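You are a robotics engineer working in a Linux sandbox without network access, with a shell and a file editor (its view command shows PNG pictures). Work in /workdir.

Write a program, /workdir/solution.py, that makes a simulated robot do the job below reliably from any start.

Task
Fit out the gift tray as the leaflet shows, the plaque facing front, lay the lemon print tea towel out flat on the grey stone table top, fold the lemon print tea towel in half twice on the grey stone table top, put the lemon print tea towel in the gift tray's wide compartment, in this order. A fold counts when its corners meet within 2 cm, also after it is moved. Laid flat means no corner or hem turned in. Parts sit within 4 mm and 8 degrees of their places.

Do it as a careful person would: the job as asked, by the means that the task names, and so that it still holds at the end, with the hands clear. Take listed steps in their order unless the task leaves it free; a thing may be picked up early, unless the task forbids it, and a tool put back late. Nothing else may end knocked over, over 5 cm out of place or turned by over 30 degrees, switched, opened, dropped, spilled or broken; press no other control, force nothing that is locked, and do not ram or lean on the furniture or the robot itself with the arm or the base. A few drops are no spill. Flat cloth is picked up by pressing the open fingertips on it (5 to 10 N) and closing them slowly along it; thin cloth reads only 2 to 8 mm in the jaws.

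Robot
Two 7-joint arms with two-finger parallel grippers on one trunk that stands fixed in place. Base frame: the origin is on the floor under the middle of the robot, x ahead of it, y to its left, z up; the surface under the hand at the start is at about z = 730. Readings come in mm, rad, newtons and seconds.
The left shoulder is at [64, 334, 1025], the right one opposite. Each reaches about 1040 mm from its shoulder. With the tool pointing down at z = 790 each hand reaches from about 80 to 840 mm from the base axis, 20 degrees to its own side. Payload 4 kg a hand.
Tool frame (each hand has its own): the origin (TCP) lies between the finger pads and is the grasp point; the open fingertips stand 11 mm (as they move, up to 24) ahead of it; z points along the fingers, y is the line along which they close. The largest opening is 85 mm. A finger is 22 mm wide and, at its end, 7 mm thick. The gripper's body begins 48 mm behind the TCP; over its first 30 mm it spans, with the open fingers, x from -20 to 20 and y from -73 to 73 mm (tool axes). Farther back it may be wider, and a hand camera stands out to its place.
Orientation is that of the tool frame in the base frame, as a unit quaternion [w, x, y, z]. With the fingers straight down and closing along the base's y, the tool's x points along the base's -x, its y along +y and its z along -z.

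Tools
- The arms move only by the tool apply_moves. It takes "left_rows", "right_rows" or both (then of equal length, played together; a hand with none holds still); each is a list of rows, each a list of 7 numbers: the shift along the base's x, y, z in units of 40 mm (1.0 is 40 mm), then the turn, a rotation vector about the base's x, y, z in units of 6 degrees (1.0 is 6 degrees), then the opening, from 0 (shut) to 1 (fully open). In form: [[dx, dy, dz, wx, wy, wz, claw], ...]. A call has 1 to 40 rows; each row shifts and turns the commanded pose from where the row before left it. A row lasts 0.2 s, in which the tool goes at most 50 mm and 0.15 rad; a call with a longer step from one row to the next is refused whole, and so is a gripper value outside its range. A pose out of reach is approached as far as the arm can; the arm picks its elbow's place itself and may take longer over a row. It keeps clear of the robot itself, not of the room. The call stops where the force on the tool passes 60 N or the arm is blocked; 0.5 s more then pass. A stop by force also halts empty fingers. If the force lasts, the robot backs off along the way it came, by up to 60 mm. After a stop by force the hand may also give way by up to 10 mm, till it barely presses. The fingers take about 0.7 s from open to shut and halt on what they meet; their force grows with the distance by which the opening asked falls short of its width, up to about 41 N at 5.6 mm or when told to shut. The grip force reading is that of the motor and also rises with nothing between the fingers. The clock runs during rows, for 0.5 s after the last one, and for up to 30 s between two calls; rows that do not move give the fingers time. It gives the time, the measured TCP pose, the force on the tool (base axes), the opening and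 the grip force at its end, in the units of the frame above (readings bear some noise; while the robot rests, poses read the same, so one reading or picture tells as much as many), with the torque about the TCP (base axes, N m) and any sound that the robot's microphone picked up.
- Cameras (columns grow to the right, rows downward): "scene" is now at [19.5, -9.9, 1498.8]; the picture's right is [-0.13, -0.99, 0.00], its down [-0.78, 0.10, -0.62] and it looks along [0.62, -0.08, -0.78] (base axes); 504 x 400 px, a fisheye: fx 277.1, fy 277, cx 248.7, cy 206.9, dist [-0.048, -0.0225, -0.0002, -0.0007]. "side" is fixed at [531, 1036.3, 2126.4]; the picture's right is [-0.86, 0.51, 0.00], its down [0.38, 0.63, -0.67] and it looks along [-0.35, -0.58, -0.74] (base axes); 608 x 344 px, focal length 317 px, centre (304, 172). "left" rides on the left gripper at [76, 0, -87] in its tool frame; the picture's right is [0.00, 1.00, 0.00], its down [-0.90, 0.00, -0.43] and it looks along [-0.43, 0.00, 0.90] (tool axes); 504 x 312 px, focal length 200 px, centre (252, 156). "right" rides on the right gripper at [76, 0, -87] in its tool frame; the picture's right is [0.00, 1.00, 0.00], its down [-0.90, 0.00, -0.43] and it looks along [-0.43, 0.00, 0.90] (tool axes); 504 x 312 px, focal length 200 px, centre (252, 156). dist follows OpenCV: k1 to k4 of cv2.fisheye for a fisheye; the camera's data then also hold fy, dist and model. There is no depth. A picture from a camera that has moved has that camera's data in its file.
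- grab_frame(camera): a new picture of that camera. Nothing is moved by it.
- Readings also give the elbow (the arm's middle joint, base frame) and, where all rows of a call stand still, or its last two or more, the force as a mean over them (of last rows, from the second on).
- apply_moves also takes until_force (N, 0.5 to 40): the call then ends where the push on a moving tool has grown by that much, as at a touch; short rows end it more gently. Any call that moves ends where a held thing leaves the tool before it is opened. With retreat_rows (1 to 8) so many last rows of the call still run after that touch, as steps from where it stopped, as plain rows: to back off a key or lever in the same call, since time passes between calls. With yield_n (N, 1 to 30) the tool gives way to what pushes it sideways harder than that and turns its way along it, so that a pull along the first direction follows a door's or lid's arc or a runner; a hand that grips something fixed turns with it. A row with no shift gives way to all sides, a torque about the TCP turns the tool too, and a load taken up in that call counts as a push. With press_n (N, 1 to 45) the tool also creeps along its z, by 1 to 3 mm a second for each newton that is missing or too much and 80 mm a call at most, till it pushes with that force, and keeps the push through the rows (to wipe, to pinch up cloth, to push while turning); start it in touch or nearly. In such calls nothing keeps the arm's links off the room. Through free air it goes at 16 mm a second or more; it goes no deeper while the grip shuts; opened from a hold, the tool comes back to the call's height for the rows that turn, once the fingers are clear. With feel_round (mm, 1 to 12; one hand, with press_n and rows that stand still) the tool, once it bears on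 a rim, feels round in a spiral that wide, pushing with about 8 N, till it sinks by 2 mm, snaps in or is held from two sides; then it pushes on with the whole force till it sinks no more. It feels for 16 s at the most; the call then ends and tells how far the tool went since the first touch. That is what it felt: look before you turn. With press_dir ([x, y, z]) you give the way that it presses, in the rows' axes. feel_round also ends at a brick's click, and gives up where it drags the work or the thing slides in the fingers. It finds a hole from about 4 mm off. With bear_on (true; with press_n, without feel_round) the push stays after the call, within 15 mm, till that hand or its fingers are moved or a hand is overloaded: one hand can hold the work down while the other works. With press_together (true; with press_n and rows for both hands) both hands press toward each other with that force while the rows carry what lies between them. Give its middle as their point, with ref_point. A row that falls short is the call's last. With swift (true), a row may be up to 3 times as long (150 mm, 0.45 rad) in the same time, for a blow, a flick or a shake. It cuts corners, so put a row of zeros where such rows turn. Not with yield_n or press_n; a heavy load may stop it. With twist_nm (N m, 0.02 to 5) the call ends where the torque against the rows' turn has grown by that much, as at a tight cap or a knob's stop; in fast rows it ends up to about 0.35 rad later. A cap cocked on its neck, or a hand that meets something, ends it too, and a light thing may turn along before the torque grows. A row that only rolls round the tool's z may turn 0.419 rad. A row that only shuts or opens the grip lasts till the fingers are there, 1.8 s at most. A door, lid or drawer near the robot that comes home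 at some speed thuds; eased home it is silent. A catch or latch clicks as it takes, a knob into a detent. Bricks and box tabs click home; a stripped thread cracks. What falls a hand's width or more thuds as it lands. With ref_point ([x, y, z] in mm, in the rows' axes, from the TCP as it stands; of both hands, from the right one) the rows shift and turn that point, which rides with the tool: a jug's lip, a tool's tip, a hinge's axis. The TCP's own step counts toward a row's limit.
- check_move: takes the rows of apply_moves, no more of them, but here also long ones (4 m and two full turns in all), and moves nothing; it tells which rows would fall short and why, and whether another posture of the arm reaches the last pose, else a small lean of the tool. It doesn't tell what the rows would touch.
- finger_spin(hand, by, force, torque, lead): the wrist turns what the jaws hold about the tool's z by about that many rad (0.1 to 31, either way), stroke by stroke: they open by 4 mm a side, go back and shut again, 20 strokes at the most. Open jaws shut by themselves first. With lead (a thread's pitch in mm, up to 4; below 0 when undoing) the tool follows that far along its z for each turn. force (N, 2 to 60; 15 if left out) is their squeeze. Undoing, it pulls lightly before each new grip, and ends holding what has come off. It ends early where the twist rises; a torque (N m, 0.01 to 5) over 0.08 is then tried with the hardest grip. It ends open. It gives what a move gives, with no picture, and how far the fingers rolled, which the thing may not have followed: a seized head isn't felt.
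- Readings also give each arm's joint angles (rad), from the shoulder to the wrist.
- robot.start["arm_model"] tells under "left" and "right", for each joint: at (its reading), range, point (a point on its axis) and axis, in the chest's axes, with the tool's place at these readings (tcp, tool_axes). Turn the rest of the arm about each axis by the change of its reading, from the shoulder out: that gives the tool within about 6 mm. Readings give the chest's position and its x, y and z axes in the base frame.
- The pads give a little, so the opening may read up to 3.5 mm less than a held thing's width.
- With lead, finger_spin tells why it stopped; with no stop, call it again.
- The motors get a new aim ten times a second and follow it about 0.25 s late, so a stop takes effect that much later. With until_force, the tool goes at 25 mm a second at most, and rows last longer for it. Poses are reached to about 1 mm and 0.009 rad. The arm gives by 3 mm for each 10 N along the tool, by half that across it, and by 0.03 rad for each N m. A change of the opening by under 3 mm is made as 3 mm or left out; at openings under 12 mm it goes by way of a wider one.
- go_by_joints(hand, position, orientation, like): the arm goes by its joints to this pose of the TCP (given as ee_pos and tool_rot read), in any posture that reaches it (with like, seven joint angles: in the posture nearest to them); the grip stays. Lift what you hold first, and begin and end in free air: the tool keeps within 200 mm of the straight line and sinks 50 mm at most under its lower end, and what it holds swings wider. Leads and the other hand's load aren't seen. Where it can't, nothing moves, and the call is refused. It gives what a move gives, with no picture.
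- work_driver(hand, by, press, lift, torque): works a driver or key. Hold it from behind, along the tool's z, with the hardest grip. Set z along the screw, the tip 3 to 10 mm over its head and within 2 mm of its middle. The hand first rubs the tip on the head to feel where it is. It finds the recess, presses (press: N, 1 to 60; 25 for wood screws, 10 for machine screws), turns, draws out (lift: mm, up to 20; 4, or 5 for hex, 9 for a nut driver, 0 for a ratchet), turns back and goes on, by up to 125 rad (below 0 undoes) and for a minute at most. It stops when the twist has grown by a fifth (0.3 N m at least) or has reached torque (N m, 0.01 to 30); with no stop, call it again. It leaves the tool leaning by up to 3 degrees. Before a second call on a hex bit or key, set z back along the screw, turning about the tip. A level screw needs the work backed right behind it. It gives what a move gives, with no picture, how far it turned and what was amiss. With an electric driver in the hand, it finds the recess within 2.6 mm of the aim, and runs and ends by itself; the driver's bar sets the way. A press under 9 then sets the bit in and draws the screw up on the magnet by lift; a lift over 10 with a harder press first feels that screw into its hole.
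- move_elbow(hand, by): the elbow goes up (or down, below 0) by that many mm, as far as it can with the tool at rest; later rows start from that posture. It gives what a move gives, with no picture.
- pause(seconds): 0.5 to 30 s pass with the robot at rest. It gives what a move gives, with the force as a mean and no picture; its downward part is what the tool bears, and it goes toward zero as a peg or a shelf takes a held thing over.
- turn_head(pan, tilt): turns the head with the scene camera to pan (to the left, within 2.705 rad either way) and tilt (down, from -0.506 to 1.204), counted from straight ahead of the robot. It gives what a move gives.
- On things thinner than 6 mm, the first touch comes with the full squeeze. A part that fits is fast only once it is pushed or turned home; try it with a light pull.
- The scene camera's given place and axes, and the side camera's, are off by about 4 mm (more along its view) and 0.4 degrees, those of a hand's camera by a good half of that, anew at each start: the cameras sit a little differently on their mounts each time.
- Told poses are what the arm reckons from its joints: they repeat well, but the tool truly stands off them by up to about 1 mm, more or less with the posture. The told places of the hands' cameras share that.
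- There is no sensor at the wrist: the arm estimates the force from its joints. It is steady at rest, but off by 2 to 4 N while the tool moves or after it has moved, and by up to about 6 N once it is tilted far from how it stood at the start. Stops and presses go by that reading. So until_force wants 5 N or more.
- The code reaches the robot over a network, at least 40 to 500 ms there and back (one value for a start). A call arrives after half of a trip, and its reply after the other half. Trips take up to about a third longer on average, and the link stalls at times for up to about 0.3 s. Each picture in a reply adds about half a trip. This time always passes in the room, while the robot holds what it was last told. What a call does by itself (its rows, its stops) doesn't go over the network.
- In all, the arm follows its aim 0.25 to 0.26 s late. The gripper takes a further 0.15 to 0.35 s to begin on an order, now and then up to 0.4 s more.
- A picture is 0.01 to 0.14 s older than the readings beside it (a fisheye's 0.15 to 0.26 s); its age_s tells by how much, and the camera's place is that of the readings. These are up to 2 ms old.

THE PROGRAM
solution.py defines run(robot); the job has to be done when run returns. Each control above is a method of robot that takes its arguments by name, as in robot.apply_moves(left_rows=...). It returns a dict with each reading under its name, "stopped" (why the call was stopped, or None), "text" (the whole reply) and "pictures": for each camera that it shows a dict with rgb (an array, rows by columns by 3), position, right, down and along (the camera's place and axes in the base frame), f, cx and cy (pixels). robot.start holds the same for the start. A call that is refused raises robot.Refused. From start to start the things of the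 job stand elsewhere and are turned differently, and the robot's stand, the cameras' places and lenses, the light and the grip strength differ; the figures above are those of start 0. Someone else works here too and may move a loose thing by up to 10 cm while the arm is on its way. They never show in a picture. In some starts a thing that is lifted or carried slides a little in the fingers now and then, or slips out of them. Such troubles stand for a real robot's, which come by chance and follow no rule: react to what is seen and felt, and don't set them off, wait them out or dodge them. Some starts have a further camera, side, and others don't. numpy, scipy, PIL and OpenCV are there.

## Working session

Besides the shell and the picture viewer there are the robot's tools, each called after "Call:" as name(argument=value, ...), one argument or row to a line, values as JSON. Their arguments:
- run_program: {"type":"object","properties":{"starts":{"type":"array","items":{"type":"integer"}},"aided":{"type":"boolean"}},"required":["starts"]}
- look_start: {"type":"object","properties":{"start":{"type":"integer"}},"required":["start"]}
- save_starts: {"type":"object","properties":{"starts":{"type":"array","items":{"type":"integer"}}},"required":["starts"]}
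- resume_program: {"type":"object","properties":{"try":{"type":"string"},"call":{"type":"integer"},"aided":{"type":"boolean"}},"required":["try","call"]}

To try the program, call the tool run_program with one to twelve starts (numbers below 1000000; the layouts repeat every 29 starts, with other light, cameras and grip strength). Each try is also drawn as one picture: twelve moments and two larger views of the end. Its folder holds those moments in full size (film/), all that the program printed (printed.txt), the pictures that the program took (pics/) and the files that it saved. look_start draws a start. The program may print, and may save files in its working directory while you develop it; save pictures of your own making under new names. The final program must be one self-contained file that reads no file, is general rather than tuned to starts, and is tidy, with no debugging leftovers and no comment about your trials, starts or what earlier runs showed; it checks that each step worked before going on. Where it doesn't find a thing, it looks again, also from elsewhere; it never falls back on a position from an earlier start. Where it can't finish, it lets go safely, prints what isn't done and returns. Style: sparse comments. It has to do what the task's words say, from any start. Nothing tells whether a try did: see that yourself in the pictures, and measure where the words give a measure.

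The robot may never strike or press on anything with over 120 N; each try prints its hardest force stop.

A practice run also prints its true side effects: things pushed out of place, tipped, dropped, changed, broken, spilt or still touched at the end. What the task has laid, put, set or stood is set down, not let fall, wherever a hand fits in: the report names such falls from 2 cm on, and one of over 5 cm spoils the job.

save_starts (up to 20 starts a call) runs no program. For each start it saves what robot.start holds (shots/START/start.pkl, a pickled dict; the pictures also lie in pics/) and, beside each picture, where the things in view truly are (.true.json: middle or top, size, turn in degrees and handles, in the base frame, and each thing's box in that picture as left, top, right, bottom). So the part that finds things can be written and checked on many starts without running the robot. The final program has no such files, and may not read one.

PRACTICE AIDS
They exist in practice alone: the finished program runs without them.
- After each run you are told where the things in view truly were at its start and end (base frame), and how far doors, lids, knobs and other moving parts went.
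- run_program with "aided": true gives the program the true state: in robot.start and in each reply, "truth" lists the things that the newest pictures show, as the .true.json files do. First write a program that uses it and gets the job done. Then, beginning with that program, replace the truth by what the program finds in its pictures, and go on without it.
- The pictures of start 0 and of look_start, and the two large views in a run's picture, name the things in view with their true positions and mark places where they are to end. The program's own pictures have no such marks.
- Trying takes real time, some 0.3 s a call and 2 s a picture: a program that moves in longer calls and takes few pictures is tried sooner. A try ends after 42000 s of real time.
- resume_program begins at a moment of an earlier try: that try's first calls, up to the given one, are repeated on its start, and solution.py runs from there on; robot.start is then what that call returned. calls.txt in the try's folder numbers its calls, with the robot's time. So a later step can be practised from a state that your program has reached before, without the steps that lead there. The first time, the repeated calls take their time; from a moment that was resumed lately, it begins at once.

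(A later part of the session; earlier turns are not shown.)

Call:
run_program(
  starts=[220,229,230,231,232,233,234,235,236,237,238,239],
  aided=true,
)

```text
start 220: the program ran to its end; ended at 2286 s after 922 calls; force stops 0; side effects: none; picture: runs/085_start220/film.png
truly, at the start (base frame, mm): wooden gift tray middle [403.0, -695.0, 748.0], turned -88.0 degrees; tray divider middle [386.0, 2.0, 761.0], turned -93.0 degrees; blue gift cup middle [359.0, 67.0, 764.0], turned 114.0 degrees; yellow gift cup middle [334.0, 200.0, 749.0], turned -18.0 degrees; green gift cup middle [258.0, 79.0, 764.0], turned 76.0 degrees; citrus candle middle [448.0, 63.0, 764.0], turned -93.0 degrees; gift plaque middle [513.0, 83.0, 768.0], turned -93.0 degrees; lemon print tea towel middle [352.0, -285.0, 748.0], its own corners [[444.0, -286.0, 731.0], [328.0, -178.0, 731.0], [285.0, -407.0, 731.0], [468.0, -342.0, 732.0]], 30% lying open; grey stone table top top [588.0, -281.0, 730.0], turned 88.0 degrees; gift tray's wide compartment top [401.0, -649.0, 736.0], turned -88.0 degrees; gift tray leaflet middle [739.0, -540.0, 863.0], turned -98.0 degrees; cup board middle [390.0, 62.0, 740.0], turned -93.0 degrees
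truly, at the end (base frame, mm): wooden gift tray middle [399.0, -695.0, 748.0], turned -89.0 degrees; tray divider middle [400.0, -750.0, 759.0], turned -89.0 degrees; blue gift cup middle [303.0, -797.0, 764.0], turned -141.0 degrees; yellow gift cup middle [361.0, -796.0, 764.0], turned 127.0 degrees; green gift cup middle [419.0, -795.0, 764.0], turned 107.0 degrees; citrus candle middle [477.0, -794.0, 765.0], turned -122.0 degrees; gift plaque middle [517.0, -793.0, 768.0], turned -89.0 degrees; lemon print tea towel middle [379.0, -32.0, 731.0], its own corners [[521.0, -269.0, 731.0], [546.0, 174.0, 731.0], [246.0, 201.0, 734.0], [212.0, -236.0, 733.0]], 100% lying open; grey stone table top top [588.0, -281.0, 730.0], turned 88.0 degrees; gift tray's wide compartment top [398.0, -649.0, 736.0], turned -89.0 degrees; folded blue t-shirt middle [609.0, 544.0, 781.0], turned -92.0 degrees; folded blue t-shirt middle [609.0, 539.0, 761.0], turned -91.0 degrees; folded blue t-shirt middle [608.0, 545.0, 740.0], turned -94.0 degrees; terracotta tile middle [415.0, 561.0, 734.0], turned -92.0 degrees

start 229: the program ran to its end; ended at 1951 s after 764 calls; force stops 0; side effects: none; picture: runs/085_start229/film.png
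truly, at the start (base frame, mm): wooden gift tray middle [392.0, -834.0, 748.0], turned -88.0 degrees; tray divider middle [396.0, -130.0, 761.0], turned -77.0 degrees; blue gift cup middle [360.0, -77.0, 764.0], turned -97.0 degrees; yellow gift cup middle [323.0, -9.0, 764.0], turned 164.0 degrees; green gift cup middle [277.0, -109.0, 764.0], turned 107.0 degrees; citrus candle middle [435.0, -11.0, 764.0], turned 77.0 degrees; gift plaque middle [496.0, -17.0, 768.0], turned -77.0 degrees; lemon print tea towel middle [376.0, -494.0, 748.0], its own corners [[454.0, -462.0, 731.0], [320.0, -385.0, 731.0], [327.0, -635.0, 731.0], [471.0, -481.0, 736.0]], 30% lying open; grey stone table top top [579.0, -449.0, 730.0], turned 87.0 degrees; gift tray's wide compartment top [390.0, -788.0, 736.0], turned -88.0 degrees; cup board middle [383.0, -71.0, 740.0], turned -77.0 degrees; gift tray leaflet middle [764.0, -756.0, 863.0], turned -100.0 degrees
truly, at the end (base frame, mm): wooden gift tray middle [396.0, -835.0, 748.0], turned -88.0 degrees; tray divider middle [399.0, -890.0, 759.0], turned -88.0 degrees; blue gift cup middle [302.0, -940.0, 764.0], turned -129.0 degrees; yellow gift cup middle [360.0, -937.0, 764.0], turned 134.0 degrees; green gift cup middle [418.0, -935.0, 764.0], turned -91.0 degrees; citrus candle middle [476.0, -932.0, 765.0], turned 42.0 degrees; gift plaque middle [516.0, -931.0, 768.0], turned -88.0 degrees; lemon print tea towel middle [399.0, -195.0, 744.0], its own corners [[360.0, -93.0, 748.0], [351.0, -269.0, 779.0], [372.0, -116.0, 756.0], [426.0, -61.0, 731.0]], 27% lying open; grey stone table top top [579.0, -449.0, 730.0], turned 87.0 degrees; gift tray's wide compartment top [394.0, -789.0, 736.0], turned -88.0 degrees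; folded blue t-shirt middle [604.0, 375.0, 781.0], turned -93.0 degrees; folded blue t-shirt middle [604.0, 370.0, 761.0], turned -91.0 degrees; folded blue t-shirt middle [603.0, 376.0, 740.0], turned -94.0 degrees; terracotta tile middle [410.0, 393.0, 734.0], turned -93.0 degrees

start 230: the program ran to its end; ended at 1823 s after 718 calls; force stops 0; side effects: none; picture: runs/085_start230/film.png
truly, at the start (base frame, mm): wooden gift tray middle [491.0, -524.0, 748.0], turned -90.0 degrees; tray divider middle [404.0, 177.0, 761.0], turned -94.0 degrees; blue gift cup middle [345.0, 239.0, 764.0], turned -166.0 degrees; yellow gift cup middle [385.0, 365.0, 749.0], turned -2.0 degrees; green gift cup middle [273.0, 248.0, 764.0], turned 43.0 degrees; citrus candle middle [475.0, 238.0, 764.0], turned 23.0 degrees; gift plaque middle [532.0, 255.0, 768.0], turned -94.0 degrees; lemon print tea towel middle [437.0, -141.0, 748.0], its own corners [[517.0, -114.0, 731.0], [392.0, -20.0, 731.0], [409.0, -274.0, 731.0], [544.0, -132.0, 742.0]], 30% lying open; grey stone table top top [630.0, -94.0, 730.0], turned 92.0 degrees; gift tray's wide compartment top [491.0, -478.0, 736.0], turned -90.0 degrees; cup board middle [408.0, 237.0, 740.0], turned -94.0 degrees
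truly, at the end (base frame, mm): wooden gift tray middle [491.0, -524.0, 748.0], turned -90.0 degrees; tray divider middle [491.0, -580.0, 759.0], turned -90.0 degrees; blue gift cup middle [393.0, -626.0, 764.0], turned 179.0 degrees; yellow gift cup middle [451.0, -626.0, 764.0], turned -176.0 degrees; green gift cup middle [509.0, -625.0, 764.0], turned 73.0 degrees; citrus candle middle [567.0, -625.0, 765.0], turned -21.0 degrees; gift plaque middle [607.0, -625.0, 768.0], turned -90.0 degrees; lemon print tea towel middle [412.0, 42.0, 739.0], its own corners [[289.0, 117.0, 753.0], [286.0, 78.0, 748.0], [335.0, -127.0, 731.0], [340.0, -84.0, 731.0]], 42% lying open; gift tray's wide compartment top [491.0, -478.0, 736.0], turned -90.0 degrees

start 231: the program ran to its end; ended at 2573 s after 1008 calls; force stops 0; side effects: none; picture: runs/085_start231/film.png
truly, at the start (base frame, mm): wooden gift tray middle [455.0, -429.0, 748.0], turned -105.0 degrees; tray divider middle [406.0, 243.0, 761.0], turned -92.0 degrees; blue gift cup middle [356.0, 310.0, 764.0], turned -92.0 degrees; yellow gift cup middle [466.0, 381.0, 764.0], turned 21.0 degrees; green gift cup middle [344.0, 431.0, 749.0], turned -172.0 degrees; citrus candle middle [479.0, 282.0, 764.0], turned -4.0 degrees; gift plaque middle [531.0, 328.0, 768.0], turned -92.0 degrees; lemon print tea towel middle [381.0, 36.0, 749.0], its own corners [[472.0, 42.0, 731.0], [353.0, 150.0, 731.0], [330.0, -84.0, 731.0], [491.0, 27.0, 742.0]], 30% lying open; grey stone table top top [608.0, -48.0, 730.0], turned 88.0 degrees; gift tray's wide compartment top [467.0, -385.0, 736.0], turned -105.0 degrees; cup board middle [408.0, 303.0, 740.0], turned -92.0 degrees; gift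 tray leaflet middle [798.0, -391.0, 863.0], turned -82.0 degrees
truly, at the end (base frame, mm): wooden gift tray middle [456.0, -430.0, 748.0], turned -105.0 degrees; tray divider middle [442.0, -483.0, 759.0], turned -105.0 degrees; blue gift cup middle [335.0, -502.0, 764.0], turned -62.0 degrees; yellow gift cup middle [391.0, -517.0, 764.0], turned 96.0 degrees; green gift cup middle [447.0, -532.0, 764.0], turned -52.0 degrees; citrus candle middle [503.0, -546.0, 765.0], turned -35.0 degrees; gift plaque middle [544.0, -557.0, 768.0], turned -105.0 degrees; lemon print tea towel middle [468.0, -385.0, 742.0], its own corners [[385.0, -286.0, 737.0], [390.0, -281.0, 738.0], [395.0, -279.0, 741.0], [391.0, -288.0, 742.0]], 25% lying open; grey stone table top top [608.0, -48.0, 730.0], turned 88.0 degrees; gift tray's wide compartment top [468.0, -385.0, 736.0], turned -105.0 degrees; cup board middle [420.0, 302.0, 740.0], turned -92.0 degrees; folded blue t-shirt middle [618.0, 777.0, 781.0], turned -92.0 degrees; terracotta tile middle [424.0, 792.0, 734.0], turned -92.0 degrees; folded blue t-shirt middle [618.0, 771.0, 761.0], turned -90.0 degrees

start 232: the program ran to its end; ended at 1993 s after 782 calls; force stops 0; side effects: none; picture: runs/085_start232/film.png
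truly, at the start (base frame, mm): wooden gift tray middle [465.0, -780.0, 748.0], turned 173.0 degrees; tray divider middle [443.0, -98.0, 761.0], turned -68.0 degrees; blue gift cup middle [286.0, -14.0, 764.0], turned 73.0 degrees; yellow gift cup middle [380.0, 7.0, 764.0], turned 30.0 degrees; green gift cup middle [416.0, 103.0, 749.0], turned -119.0 degrees; citrus candle middle [472.0, 3.0, 764.0], turned 39.0 degrees; gift plaque middle [522.0, 30.0, 768.0], turned -68.0 degrees; lemon print tea towel middle [443.0, -405.0, 748.0], its own corners [[508.0, -369.0, 731.0], [385.0, -299.0, 731.0], [418.0, -552.0, 731.0], [574.0, -447.0, 731.0]], 32% lying open; grey stone table top top [634.0, -362.0, 730.0], turned 91.0 degrees; gift tray's wide compartment top [511.0, -786.0, 736.0], turned 173.0 degrees; cup board middle [420.0, -42.0, 740.0], turned -68.0 degrees; gift tray leaflet middle [853.0, -663.0, 863.0], turned -68.0 degrees
truly, at the end (base frame, mm): wooden gift tray middle [463.0, -770.0, 748.0], turned 172.0 degrees; tray divider middle [408.0, -763.0, 759.0], turned 172.0 degrees; blue gift cup middle [376.0, -659.0, 764.0], turned -48.0 degrees; yellow gift cup middle [368.0, -717.0, 764.0], turned -107.0 degrees; green gift cup middle [360.0, -774.0, 764.0], turned -133.0 degrees; citrus candle middle [353.0, -832.0, 765.0], turned -59.0 degrees; gift plaque middle [348.0, -872.0, 768.0], turned 172.0 degrees; lemon print tea towel middle [506.0, -787.0, 743.0], its own corners [[592.0, -694.0, 737.0], [597.0, -697.0, 738.0], [601.0, -697.0, 739.0], [593.0, -696.0, 746.0]], 25% lying open; grey stone table top top [634.0, -362.0, 730.0], turned 91.0 degrees; gift tray's wide compartment top [508.0, -776.0, 736.0], turned 172.0 degrees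; terracotta tile middle [414.0, 469.0, 734.0], turned -89.0 degrees; folded blue t-shirt middle [608.0, 462.0, 781.0], turned -89.0 degrees; folded blue t-shirt middle [609.0, 457.0, 761.0], turned -88.0 degrees; folded blue t-shirt middle [607.0, 463.0, 740.0], turned -90.0 degrees

start 233: the program ran to its end; ended at 2045 s after 841 calls; force stops 0; side effects: none; picture: runs/085_start233/film.png
truly, at the start (base frame, mm): wooden gift tray middle [509.0, -490.0, 748.0], turned 166.0 degrees; tray divider middle [460.0, 176.0, 761.0], turned -71.0 degrees; blue gift cup middle [479.0, 233.0, 764.0], turned 126.0 degrees; yellow gift cup middle [493.0, 328.0, 764.0], turned -86.0 degrees; green gift cup middle [313.0, 215.0, 764.0], turned -147.0 degrees; citrus candle middle [374.0, 284.0, 764.0], turned -24.0 degrees; gift plaque middle [546.0, 300.0, 768.0], turned -71.0 degrees; lemon print tea towel middle [486.0, -84.0, 749.0], its own corners [[571.0, -56.0, 731.0], [427.0, 23.0, 731.0], [437.0, -220.0, 731.0], [622.0, -195.0, 732.0]], 34% lying open; grey stone table top top [637.0, -68.0, 730.0], turned 93.0 degrees; gift tray's wide compartment top [554.0, -501.0, 736.0], turned 166.0 degrees; cup board middle [440.0, 233.0, 740.0], turned -71.0 degrees; gift tray leaflet middle [826.0, -336.0, 863.0], turned -80.0 degrees
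truly, at the end (base frame, mm): wooden gift tray middle [509.0, -490.0, 748.0], turned 166.0 degrees; tray divider middle [456.0, -478.0, 759.0], turned 166.0 degrees; blue gift cup middle [434.0, -371.0, 764.0], turned 69.0 degrees; yellow gift cup middle [421.0, -428.0, 764.0], turned -132.0 degrees; green gift cup middle [407.0, -484.0, 764.0], turned 64.0 degrees; citrus candle middle [393.0, -542.0, 765.0], turned 38.0 degrees; gift plaque middle [384.0, -579.0, 768.0], turned 167.0 degrees; lemon print tea towel middle [460.0, 82.0, 737.0], its own corners [[335.0, 126.0, 733.0], [350.0, 141.0, 731.0], [341.0, 111.0, 740.0], [342.0, 134.0, 734.0]], 26% lying open; grey stone table top top [637.0, -68.0, 730.0], turned 93.0 degrees; gift tray's wide compartment top [554.0, -501.0, 736.0], turned 166.0 degrees

start 234: the program ran to its end; ended at 2174 s after 870 calls; force stops 0; side effects: none; picture: runs/085_start234/film.png
truly, at the start (base frame, mm): wooden gift tray middle [390.0, -768.0, 748.0], turned -135.0 degrees; tray divider middle [394.0, -104.0, 761.0], turned -88.0 degrees; blue gift cup middle [383.0, 13.0, 764.0], turned 44.0 degrees; yellow gift cup middle [449.0, 90.0, 749.0], turned -6.0 degrees; green gift cup middle [276.0, -43.0, 764.0], turned 106.0 degrees; citrus candle middle [266.0, 20.0, 764.0], turned 86.0 degrees; gift plaque middle [513.0, -12.0, 768.0], turned -88.0 degrees; lemon print tea towel middle [326.0, -365.0, 749.0], its own corners [[411.0, -352.0, 731.0], [287.0, -250.0, 731.0], [251.0, -497.0, 731.0], [450.0, -411.0, 732.0]], 31% lying open; grey stone table top top [584.0, -386.0, 730.0], turned 86.0 degrees; gift tray's wide compartment top [422.0, -735.0, 736.0], turned -135.0 degrees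; cup board middle [392.0, -44.0, 740.0], turned -88.0 degrees
truly, at the end (base frame, mm): wooden gift tray middle [383.0, -762.0, 748.0], turned -136.0 degrees; tray divider middle [343.0, -799.0, 759.0], turned -136.0 degrees; blue gift cup middle [242.0, -761.0, 764.0], turned -30.0 degrees; yellow gift cup middle [282.0, -803.0, 764.0], turned -25.0 degrees; green gift cup middle [322.0, -845.0, 764.0], turned 13.0 degrees; citrus candle middle [362.0, -887.0, 765.0], turned -6.0 degrees; gift plaque middle [390.0, -916.0, 768.0], turned -136.0 degrees; lemon print tea towel middle [416.0, -737.0, 741.0], its own corners [[411.0, -608.0, 741.0], [400.0, -617.0, 746.0], [406.0, -607.0, 737.0], [406.0, -607.0, 739.0]], 26% lying open; grey stone table top top [584.0, -386.0, 730.0], turned 86.0 degrees; gift tray's wide compartment top [416.0, -730.0, 736.0], turned -136.0 degrees; terracotta tile middle [434.0, 460.0, 734.0], turned -94.0 degrees; folded blue t-shirt middle [627.0, 437.0, 781.0], turned -94.0 degrees; folded blue t-shirt middle [627.0, 432.0, 761.0], turned -93.0 degrees; folded blue t-shirt middle [626.0, 439.0, 740.0], turned -95.0 degrees

start 235: the program ran to its end; ended at 1812 s after 648 calls; force stops 0; side effects: none; picture: runs/085_start235/film.png
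truly, at the start (base frame, mm): wooden gift tray middle [456.0, -607.0, 748.0], turned -91.0 degrees; tray divider middle [401.0, 90.0, 761.0], turned -85.0 degrees; blue gift cup middle [314.0, 125.0, 764.0], turned 125.0 degrees; yellow gift cup middle [397.0, 170.0, 764.0], turned 170.0 degrees; green gift cup middle [316.0, 201.0, 764.0], turned 10.0 degrees; citrus candle middle [467.0, 200.0, 764.0], turned -147.0 degrees; gift plaque middle [514.0, 189.0, 768.0], turned -85.0 degrees; lemon print tea towel middle [406.0, -251.0, 749.0], its own corners [[484.0, -201.0, 731.0], [350.0, -149.0, 731.0], [387.0, -391.0, 731.0], [544.0, -302.0, 731.0]], 30% lying open; grey stone table top top [636.0, -174.0, 730.0], turned 95.0 degrees; gift tray's wide compartment top [457.0, -561.0, 736.0], turned -91.0 degrees; cup board middle [395.0, 150.0, 740.0], turned -85.0 degrees; gift tray leaflet middle [851.0, -500.0, 863.0], turned -74.0 degrees
truly, at the end (base frame, mm): wooden gift tray middle [458.0, -608.0, 748.0], turned -91.0 degrees; tray divider middle [458.0, -663.0, 759.0], turned -91.0 degrees; blue gift cup middle [359.0, -708.0, 764.0], turned 118.0 degrees; yellow gift cup middle [417.0, -709.0, 764.0], turned -148.0 degrees; green gift cup middle [475.0, -709.0, 764.0], turned 69.0 degrees; citrus candle middle [534.0, -710.0, 765.0], turned 163.0 degrees; gift plaque middle [569.0, -710.0, 768.0], turned -91.0 degrees; lemon print tea towel middle [461.0, -561.0, 741.0], its own corners [[358.0, -485.0, 740.0], [360.0, -481.0, 746.0], [359.0, -480.0, 748.0], [364.0, -492.0, 756.0]], 26% lying open; grey stone table top top [636.0, -174.0, 730.0], turned 95.0 degrees; gift tray's wide compartment top [459.0, -563.0, 736.0], turned -91.0 degrees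; folded blue t-shirt middle [546.0, 646.0, 781.0], turned -84.0 degrees; folded blue t-shirt middle [547.0, 641.0, 761.0], turned -83.0 degrees; terracotta tile middle [351.0, 637.0, 734.0], turned -85.0 degrees; folded blue t-shirt middle [544.0, 647.0, 740.0], turned -86.0 degrees

start 236: the program ran to its end; ended at 1760 s after 771 calls; force stops 0; side effects: none; picture: runs/085_start236/film.png
truly, at the start (base frame, mm): wooden gift tray middle [434.0, -818.0, 748.0], turned -79.0 degrees; tray divider middle [381.0, -124.0, 761.0], turned -86.0 degrees; blue gift cup middle [287.0, -85.0, 764.0], turned 152.0 degrees; yellow gift cup middle [375.0, -9.0, 764.0], turned -86.0 degrees; green gift cup middle [359.0, -83.0, 764.0], turned -13.0 degrees; citrus candle middle [440.0, -36.0, 764.0], turned 73.0 degrees; gift plaque middle [496.0, -27.0, 768.0], turned -86.0 degrees; lemon print tea towel middle [403.0, -366.0, 748.0], its own corners [[497.0, -334.0, 731.0], [353.0, -253.0, 731.0], [379.0, -492.0, 731.0], [528.0, -391.0, 737.0]], 33% lying open; grey stone table top top [620.0, -394.0, 730.0], turned 94.0 degrees; gift tray's wide compartment top [426.0, -773.0, 736.0], turned -79.0 degrees; cup board middle [377.0, -64.0, 740.0], turned -86.0 degrees; gift tray leaflet middle [805.0, -650.0, 863.0], turned -71.0 degrees
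truly, at the end (base frame, mm): wooden gift tray middle [439.0, -817.0, 748.0], turned -80.0 degrees; tray divider middle [450.0, -870.0, 759.0], turned 101.0 degrees; blue gift cup middle [360.0, -934.0, 764.0], turned -153.0 degrees; yellow gift cup middle [418.0, -923.0, 764.0], turned -121.0 degrees; green gift cup middle [475.0, -913.0, 764.0], turned -57.0 degrees; citrus candle middle [532.0, -901.0, 765.0], turned -125.0 degrees; lemon print tea towel middle [431.0, -773.0, 742.0], its own corners [[316.0, -714.0, 739.0], [318.0, -723.0, 745.0], [310.0, -722.0, 737.0], [310.0, -718.0, 738.0]], 26% lying open; grey stone table top top [620.0, -394.0, 730.0], turned 94.0 degrees; gift tray's wide compartment top [430.0, -771.0, 736.0], turned -80.0 degrees; folded blue t-shirt middle [553.0, 428.0, 781.0], turned -86.0 degrees; folded blue t-shirt middle [554.0, 423.0, 761.0], turned -85.0 degrees; terracotta tile middle [359.0, 425.0, 734.0], turned -86.0 degrees; folded blue t-shirt middle [552.0, 429.0, 740.0], turned -88.0 degrees

start 237: the program ran to its end; ended at 2434 s after 996 calls; force stops 0; side effects: none; picture: runs/085_start237/film.png
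truly, at the start (base frame, mm): wooden gift tray middle [465.0, -684.0, 748.0], turned -99.0 degrees; tray divider middle [360.0, -27.0, 761.0], turned -110.0 degrees; blue gift cup middle [261.0, 62.0, 764.0], turned 110.0 degrees; yellow gift cup middle [401.0, 81.0, 764.0], turned -110.0 degrees; green gift cup middle [338.0, 116.0, 764.0], turned -124.0 degrees; citrus candle middle [427.0, 1.0, 764.0], turned -89.0 degrees; gift plaque middle [504.0, 15.0, 768.0], turned -110.0 degrees; lemon print tea towel middle [415.0, -247.0, 749.0], its own corners [[516.0, -219.0, 731.0], [368.0, -140.0, 731.0], [369.0, -377.0, 731.0], [537.0, -264.0, 733.0]], 28% lying open; grey stone table top top [611.0, -296.0, 730.0], turned 92.0 degrees; gift tray's wide compartment top [472.0, -639.0, 736.0], turned -99.0 degrees; cup board middle [380.0, 30.0, 740.0], turned -110.0 degrees; gift tray leaflet middle [859.0, -514.0, 863.0], turned -76.0 degrees
truly, at the end (base frame, mm): wooden gift tray middle [465.0, -683.0, 748.0], turned -98.0 degrees; tray divider middle [457.0, -737.0, 759.0], turned -98.0 degrees; blue gift cup middle [353.0, -769.0, 764.0], turned 76.0 degrees; yellow gift cup middle [411.0, -777.0, 764.0], turned -160.0 degrees; green gift cup middle [468.0, -785.0, 764.0], turned 168.0 degrees; citrus candle middle [526.0, -793.0, 765.0], turned -111.0 degrees; gift plaque middle [562.0, -798.0, 768.0], turned -98.0 degrees; lemon print tea towel middle [396.0, -34.0, 741.0], its own corners [[295.0, -95.0, 731.0], [461.0, 111.0, 731.0], [413.0, 82.0, 731.0], [322.0, -196.0, 739.0]], 44% lying open; grey stone table top top [611.0, -296.0, 730.0], turned 92.0 degrees; folded blue t-shirt middle [561.0, 527.0, 781.0], turned -87.0 degrees; folded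 blue t-shirt middle [562.0, 522.0, 761.0], turned -86.0 degrees; folded blue t-shirt middle [560.0, 528.0, 740.0], turned -89.0 degrees; terracotta tile middle [367.0, 528.0, 734.0], turned -88.0 degrees

start 238: the program ran to its end; ended at 2016 s after 766 calls; force stops 0; side effects: none; picture: runs/085_start238/film.png
truly, at the start (base frame, mm): wooden gift tray middle [484.0, -496.0, 748.0], turned -77.0 degrees; tray divider middle [415.0, 179.0, 761.0], turned -91.0 degrees; blue gift cup middle [308.0, 246.0, 764.0], turned -123.0 degrees; yellow gift cup middle [436.0, 292.0, 764.0], turned -12.0 degrees; green gift cup middle [348.0, 322.0, 764.0], turned 38.0 degrees; citrus candle middle [486.0, 221.0, 764.0], turned 81.0 degrees; gift plaque middle [539.0, 264.0, 768.0], turned -91.0 degrees; lemon print tea towel middle [403.0, -143.0, 747.0], its own corners [[495.0, -118.0, 731.0], [357.0, -33.0, 731.0], [356.0, -269.0, 731.0], [539.0, -195.0, 731.0]], 30% lying open; grey stone table top top [631.0, -101.0, 730.0], turned 91.0 degrees; gift tray's wide compartment top [474.0, -451.0, 736.0], turned -77.0 degrees; cup board middle [417.0, 239.0, 740.0], turned -91.0 degrees; gift tray leaflet middle [839.0, -359.0, 863.0], turned -85.0 degrees
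truly, at the end (base frame, mm): wooden gift tray middle [484.0, -496.0, 748.0], turned -77.0 degrees; tray divider middle [497.0, -550.0, 759.0], turned -77.0 degrees; blue gift cup middle [411.0, -616.0, 764.0], turned -142.0 degrees; yellow gift cup middle [468.0, -603.0, 764.0], turned -120.0 degrees; green gift cup middle [524.0, -591.0, 764.0], turned -53.0 degrees; citrus candle middle [582.0, -578.0, 765.0], turned -102.0 degrees; gift plaque middle [620.0, -569.0, 768.0], turned -77.0 degrees; lemon print tea towel middle [420.0, -12.0, 732.0], its own corners [[276.0, 221.0, 735.0], [258.0, -213.0, 741.0], [556.0, -246.0, 732.0], [528.0, 156.0, 731.0]], 95% lying open; grey stone table top top [631.0, -101.0, 730.0], turned 91.0 degrees; gift tray's wide compartment top [474.0, -451.0, 736.0], turned -77.0 degrees

start 239: the program ran to its end; ended at 2328 s after 845 calls; force stops 0; side effects: none; picture: runs/085_start239/film.png
truly, at the start (base frame, mm): wooden gift tray middle [403.0, -730.0, 748.0], turned -7.0 degrees; tray divider middle [412.0, -18.0, 761.0], turned -85.0 degrees; blue gift cup middle [358.0, 23.0, 764.0], turned 141.0 degrees; yellow gift cup middle [416.0, 167.0, 749.0], turned -135.0 degrees; green gift cup middle [287.0, 165.0, 749.0], turned -33.0 degrees; citrus candle middle [484.0, 26.0, 764.0], turned -4.0 degrees; gift plaque middle [526.0, 79.0, 768.0], turned -85.0 degrees; lemon print tea towel middle [341.0, -320.0, 751.0], its own corners [[431.0, -318.0, 731.0], [328.0, -194.0, 731.0], [274.0, -433.0, 731.0], [440.0, -325.0, 749.0]], 28% lying open; grey stone table top top [597.0, -311.0, 730.0], turned 85.0 degrees; gift tray's wide compartment top [357.0, -724.0, 736.0], turned -7.0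 degrees; cup board middle [407.0, 41.0, 740.0], turned -85.0 degrees; gift tray leaflet middle [801.0, -682.0, 863.0], turned -107.0 degrees
truly, at the end (base frame, mm): wooden gift tray middle [404.0, -719.0, 748.0], turned -5.0 degrees; tray divider middle [459.0, -724.0, 759.0], turned -5.0 degrees; blue gift cup middle [496.0, -825.0, 764.0], turned -155.0 degrees; yellow gift cup middle [501.0, -767.0, 764.0], turned 20.0 degrees; green gift cup middle [506.0, -710.0, 764.0], turned 64.0 degrees; citrus candle middle [512.0, -652.0, 765.0], turned 69.0 degrees; gift plaque middle [516.0, -612.0, 768.0], turned -5.0 degrees; lemon print tea towel middle [358.0, -713.0, 741.0], its own corners [[274.0, -813.0, 737.0], [269.0, -810.0, 738.0], [270.0, -810.0, 743.0], [278.0, -809.0, 750.0]], 26% lying open; grey stone table top top [597.0, -311.0, 730.0], turned 85.0 degrees; gift tray's wide compartment top [358.0, -715.0, 736.0], turned -5.0 degrees; terracotta tile middle [456.0, 537.0, 734.0], turned -95.0 degrees; folded blue t-shirt middle [649.0, 512.0, 781.0], turned -94.0 degrees; folded blue t-shirt middle [649.0, 507.0, 761.0], turned -93.0 degrees; folded blue t-shirt middle [648.0, 513.0, 740.0], turned -96.0 degrees
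```

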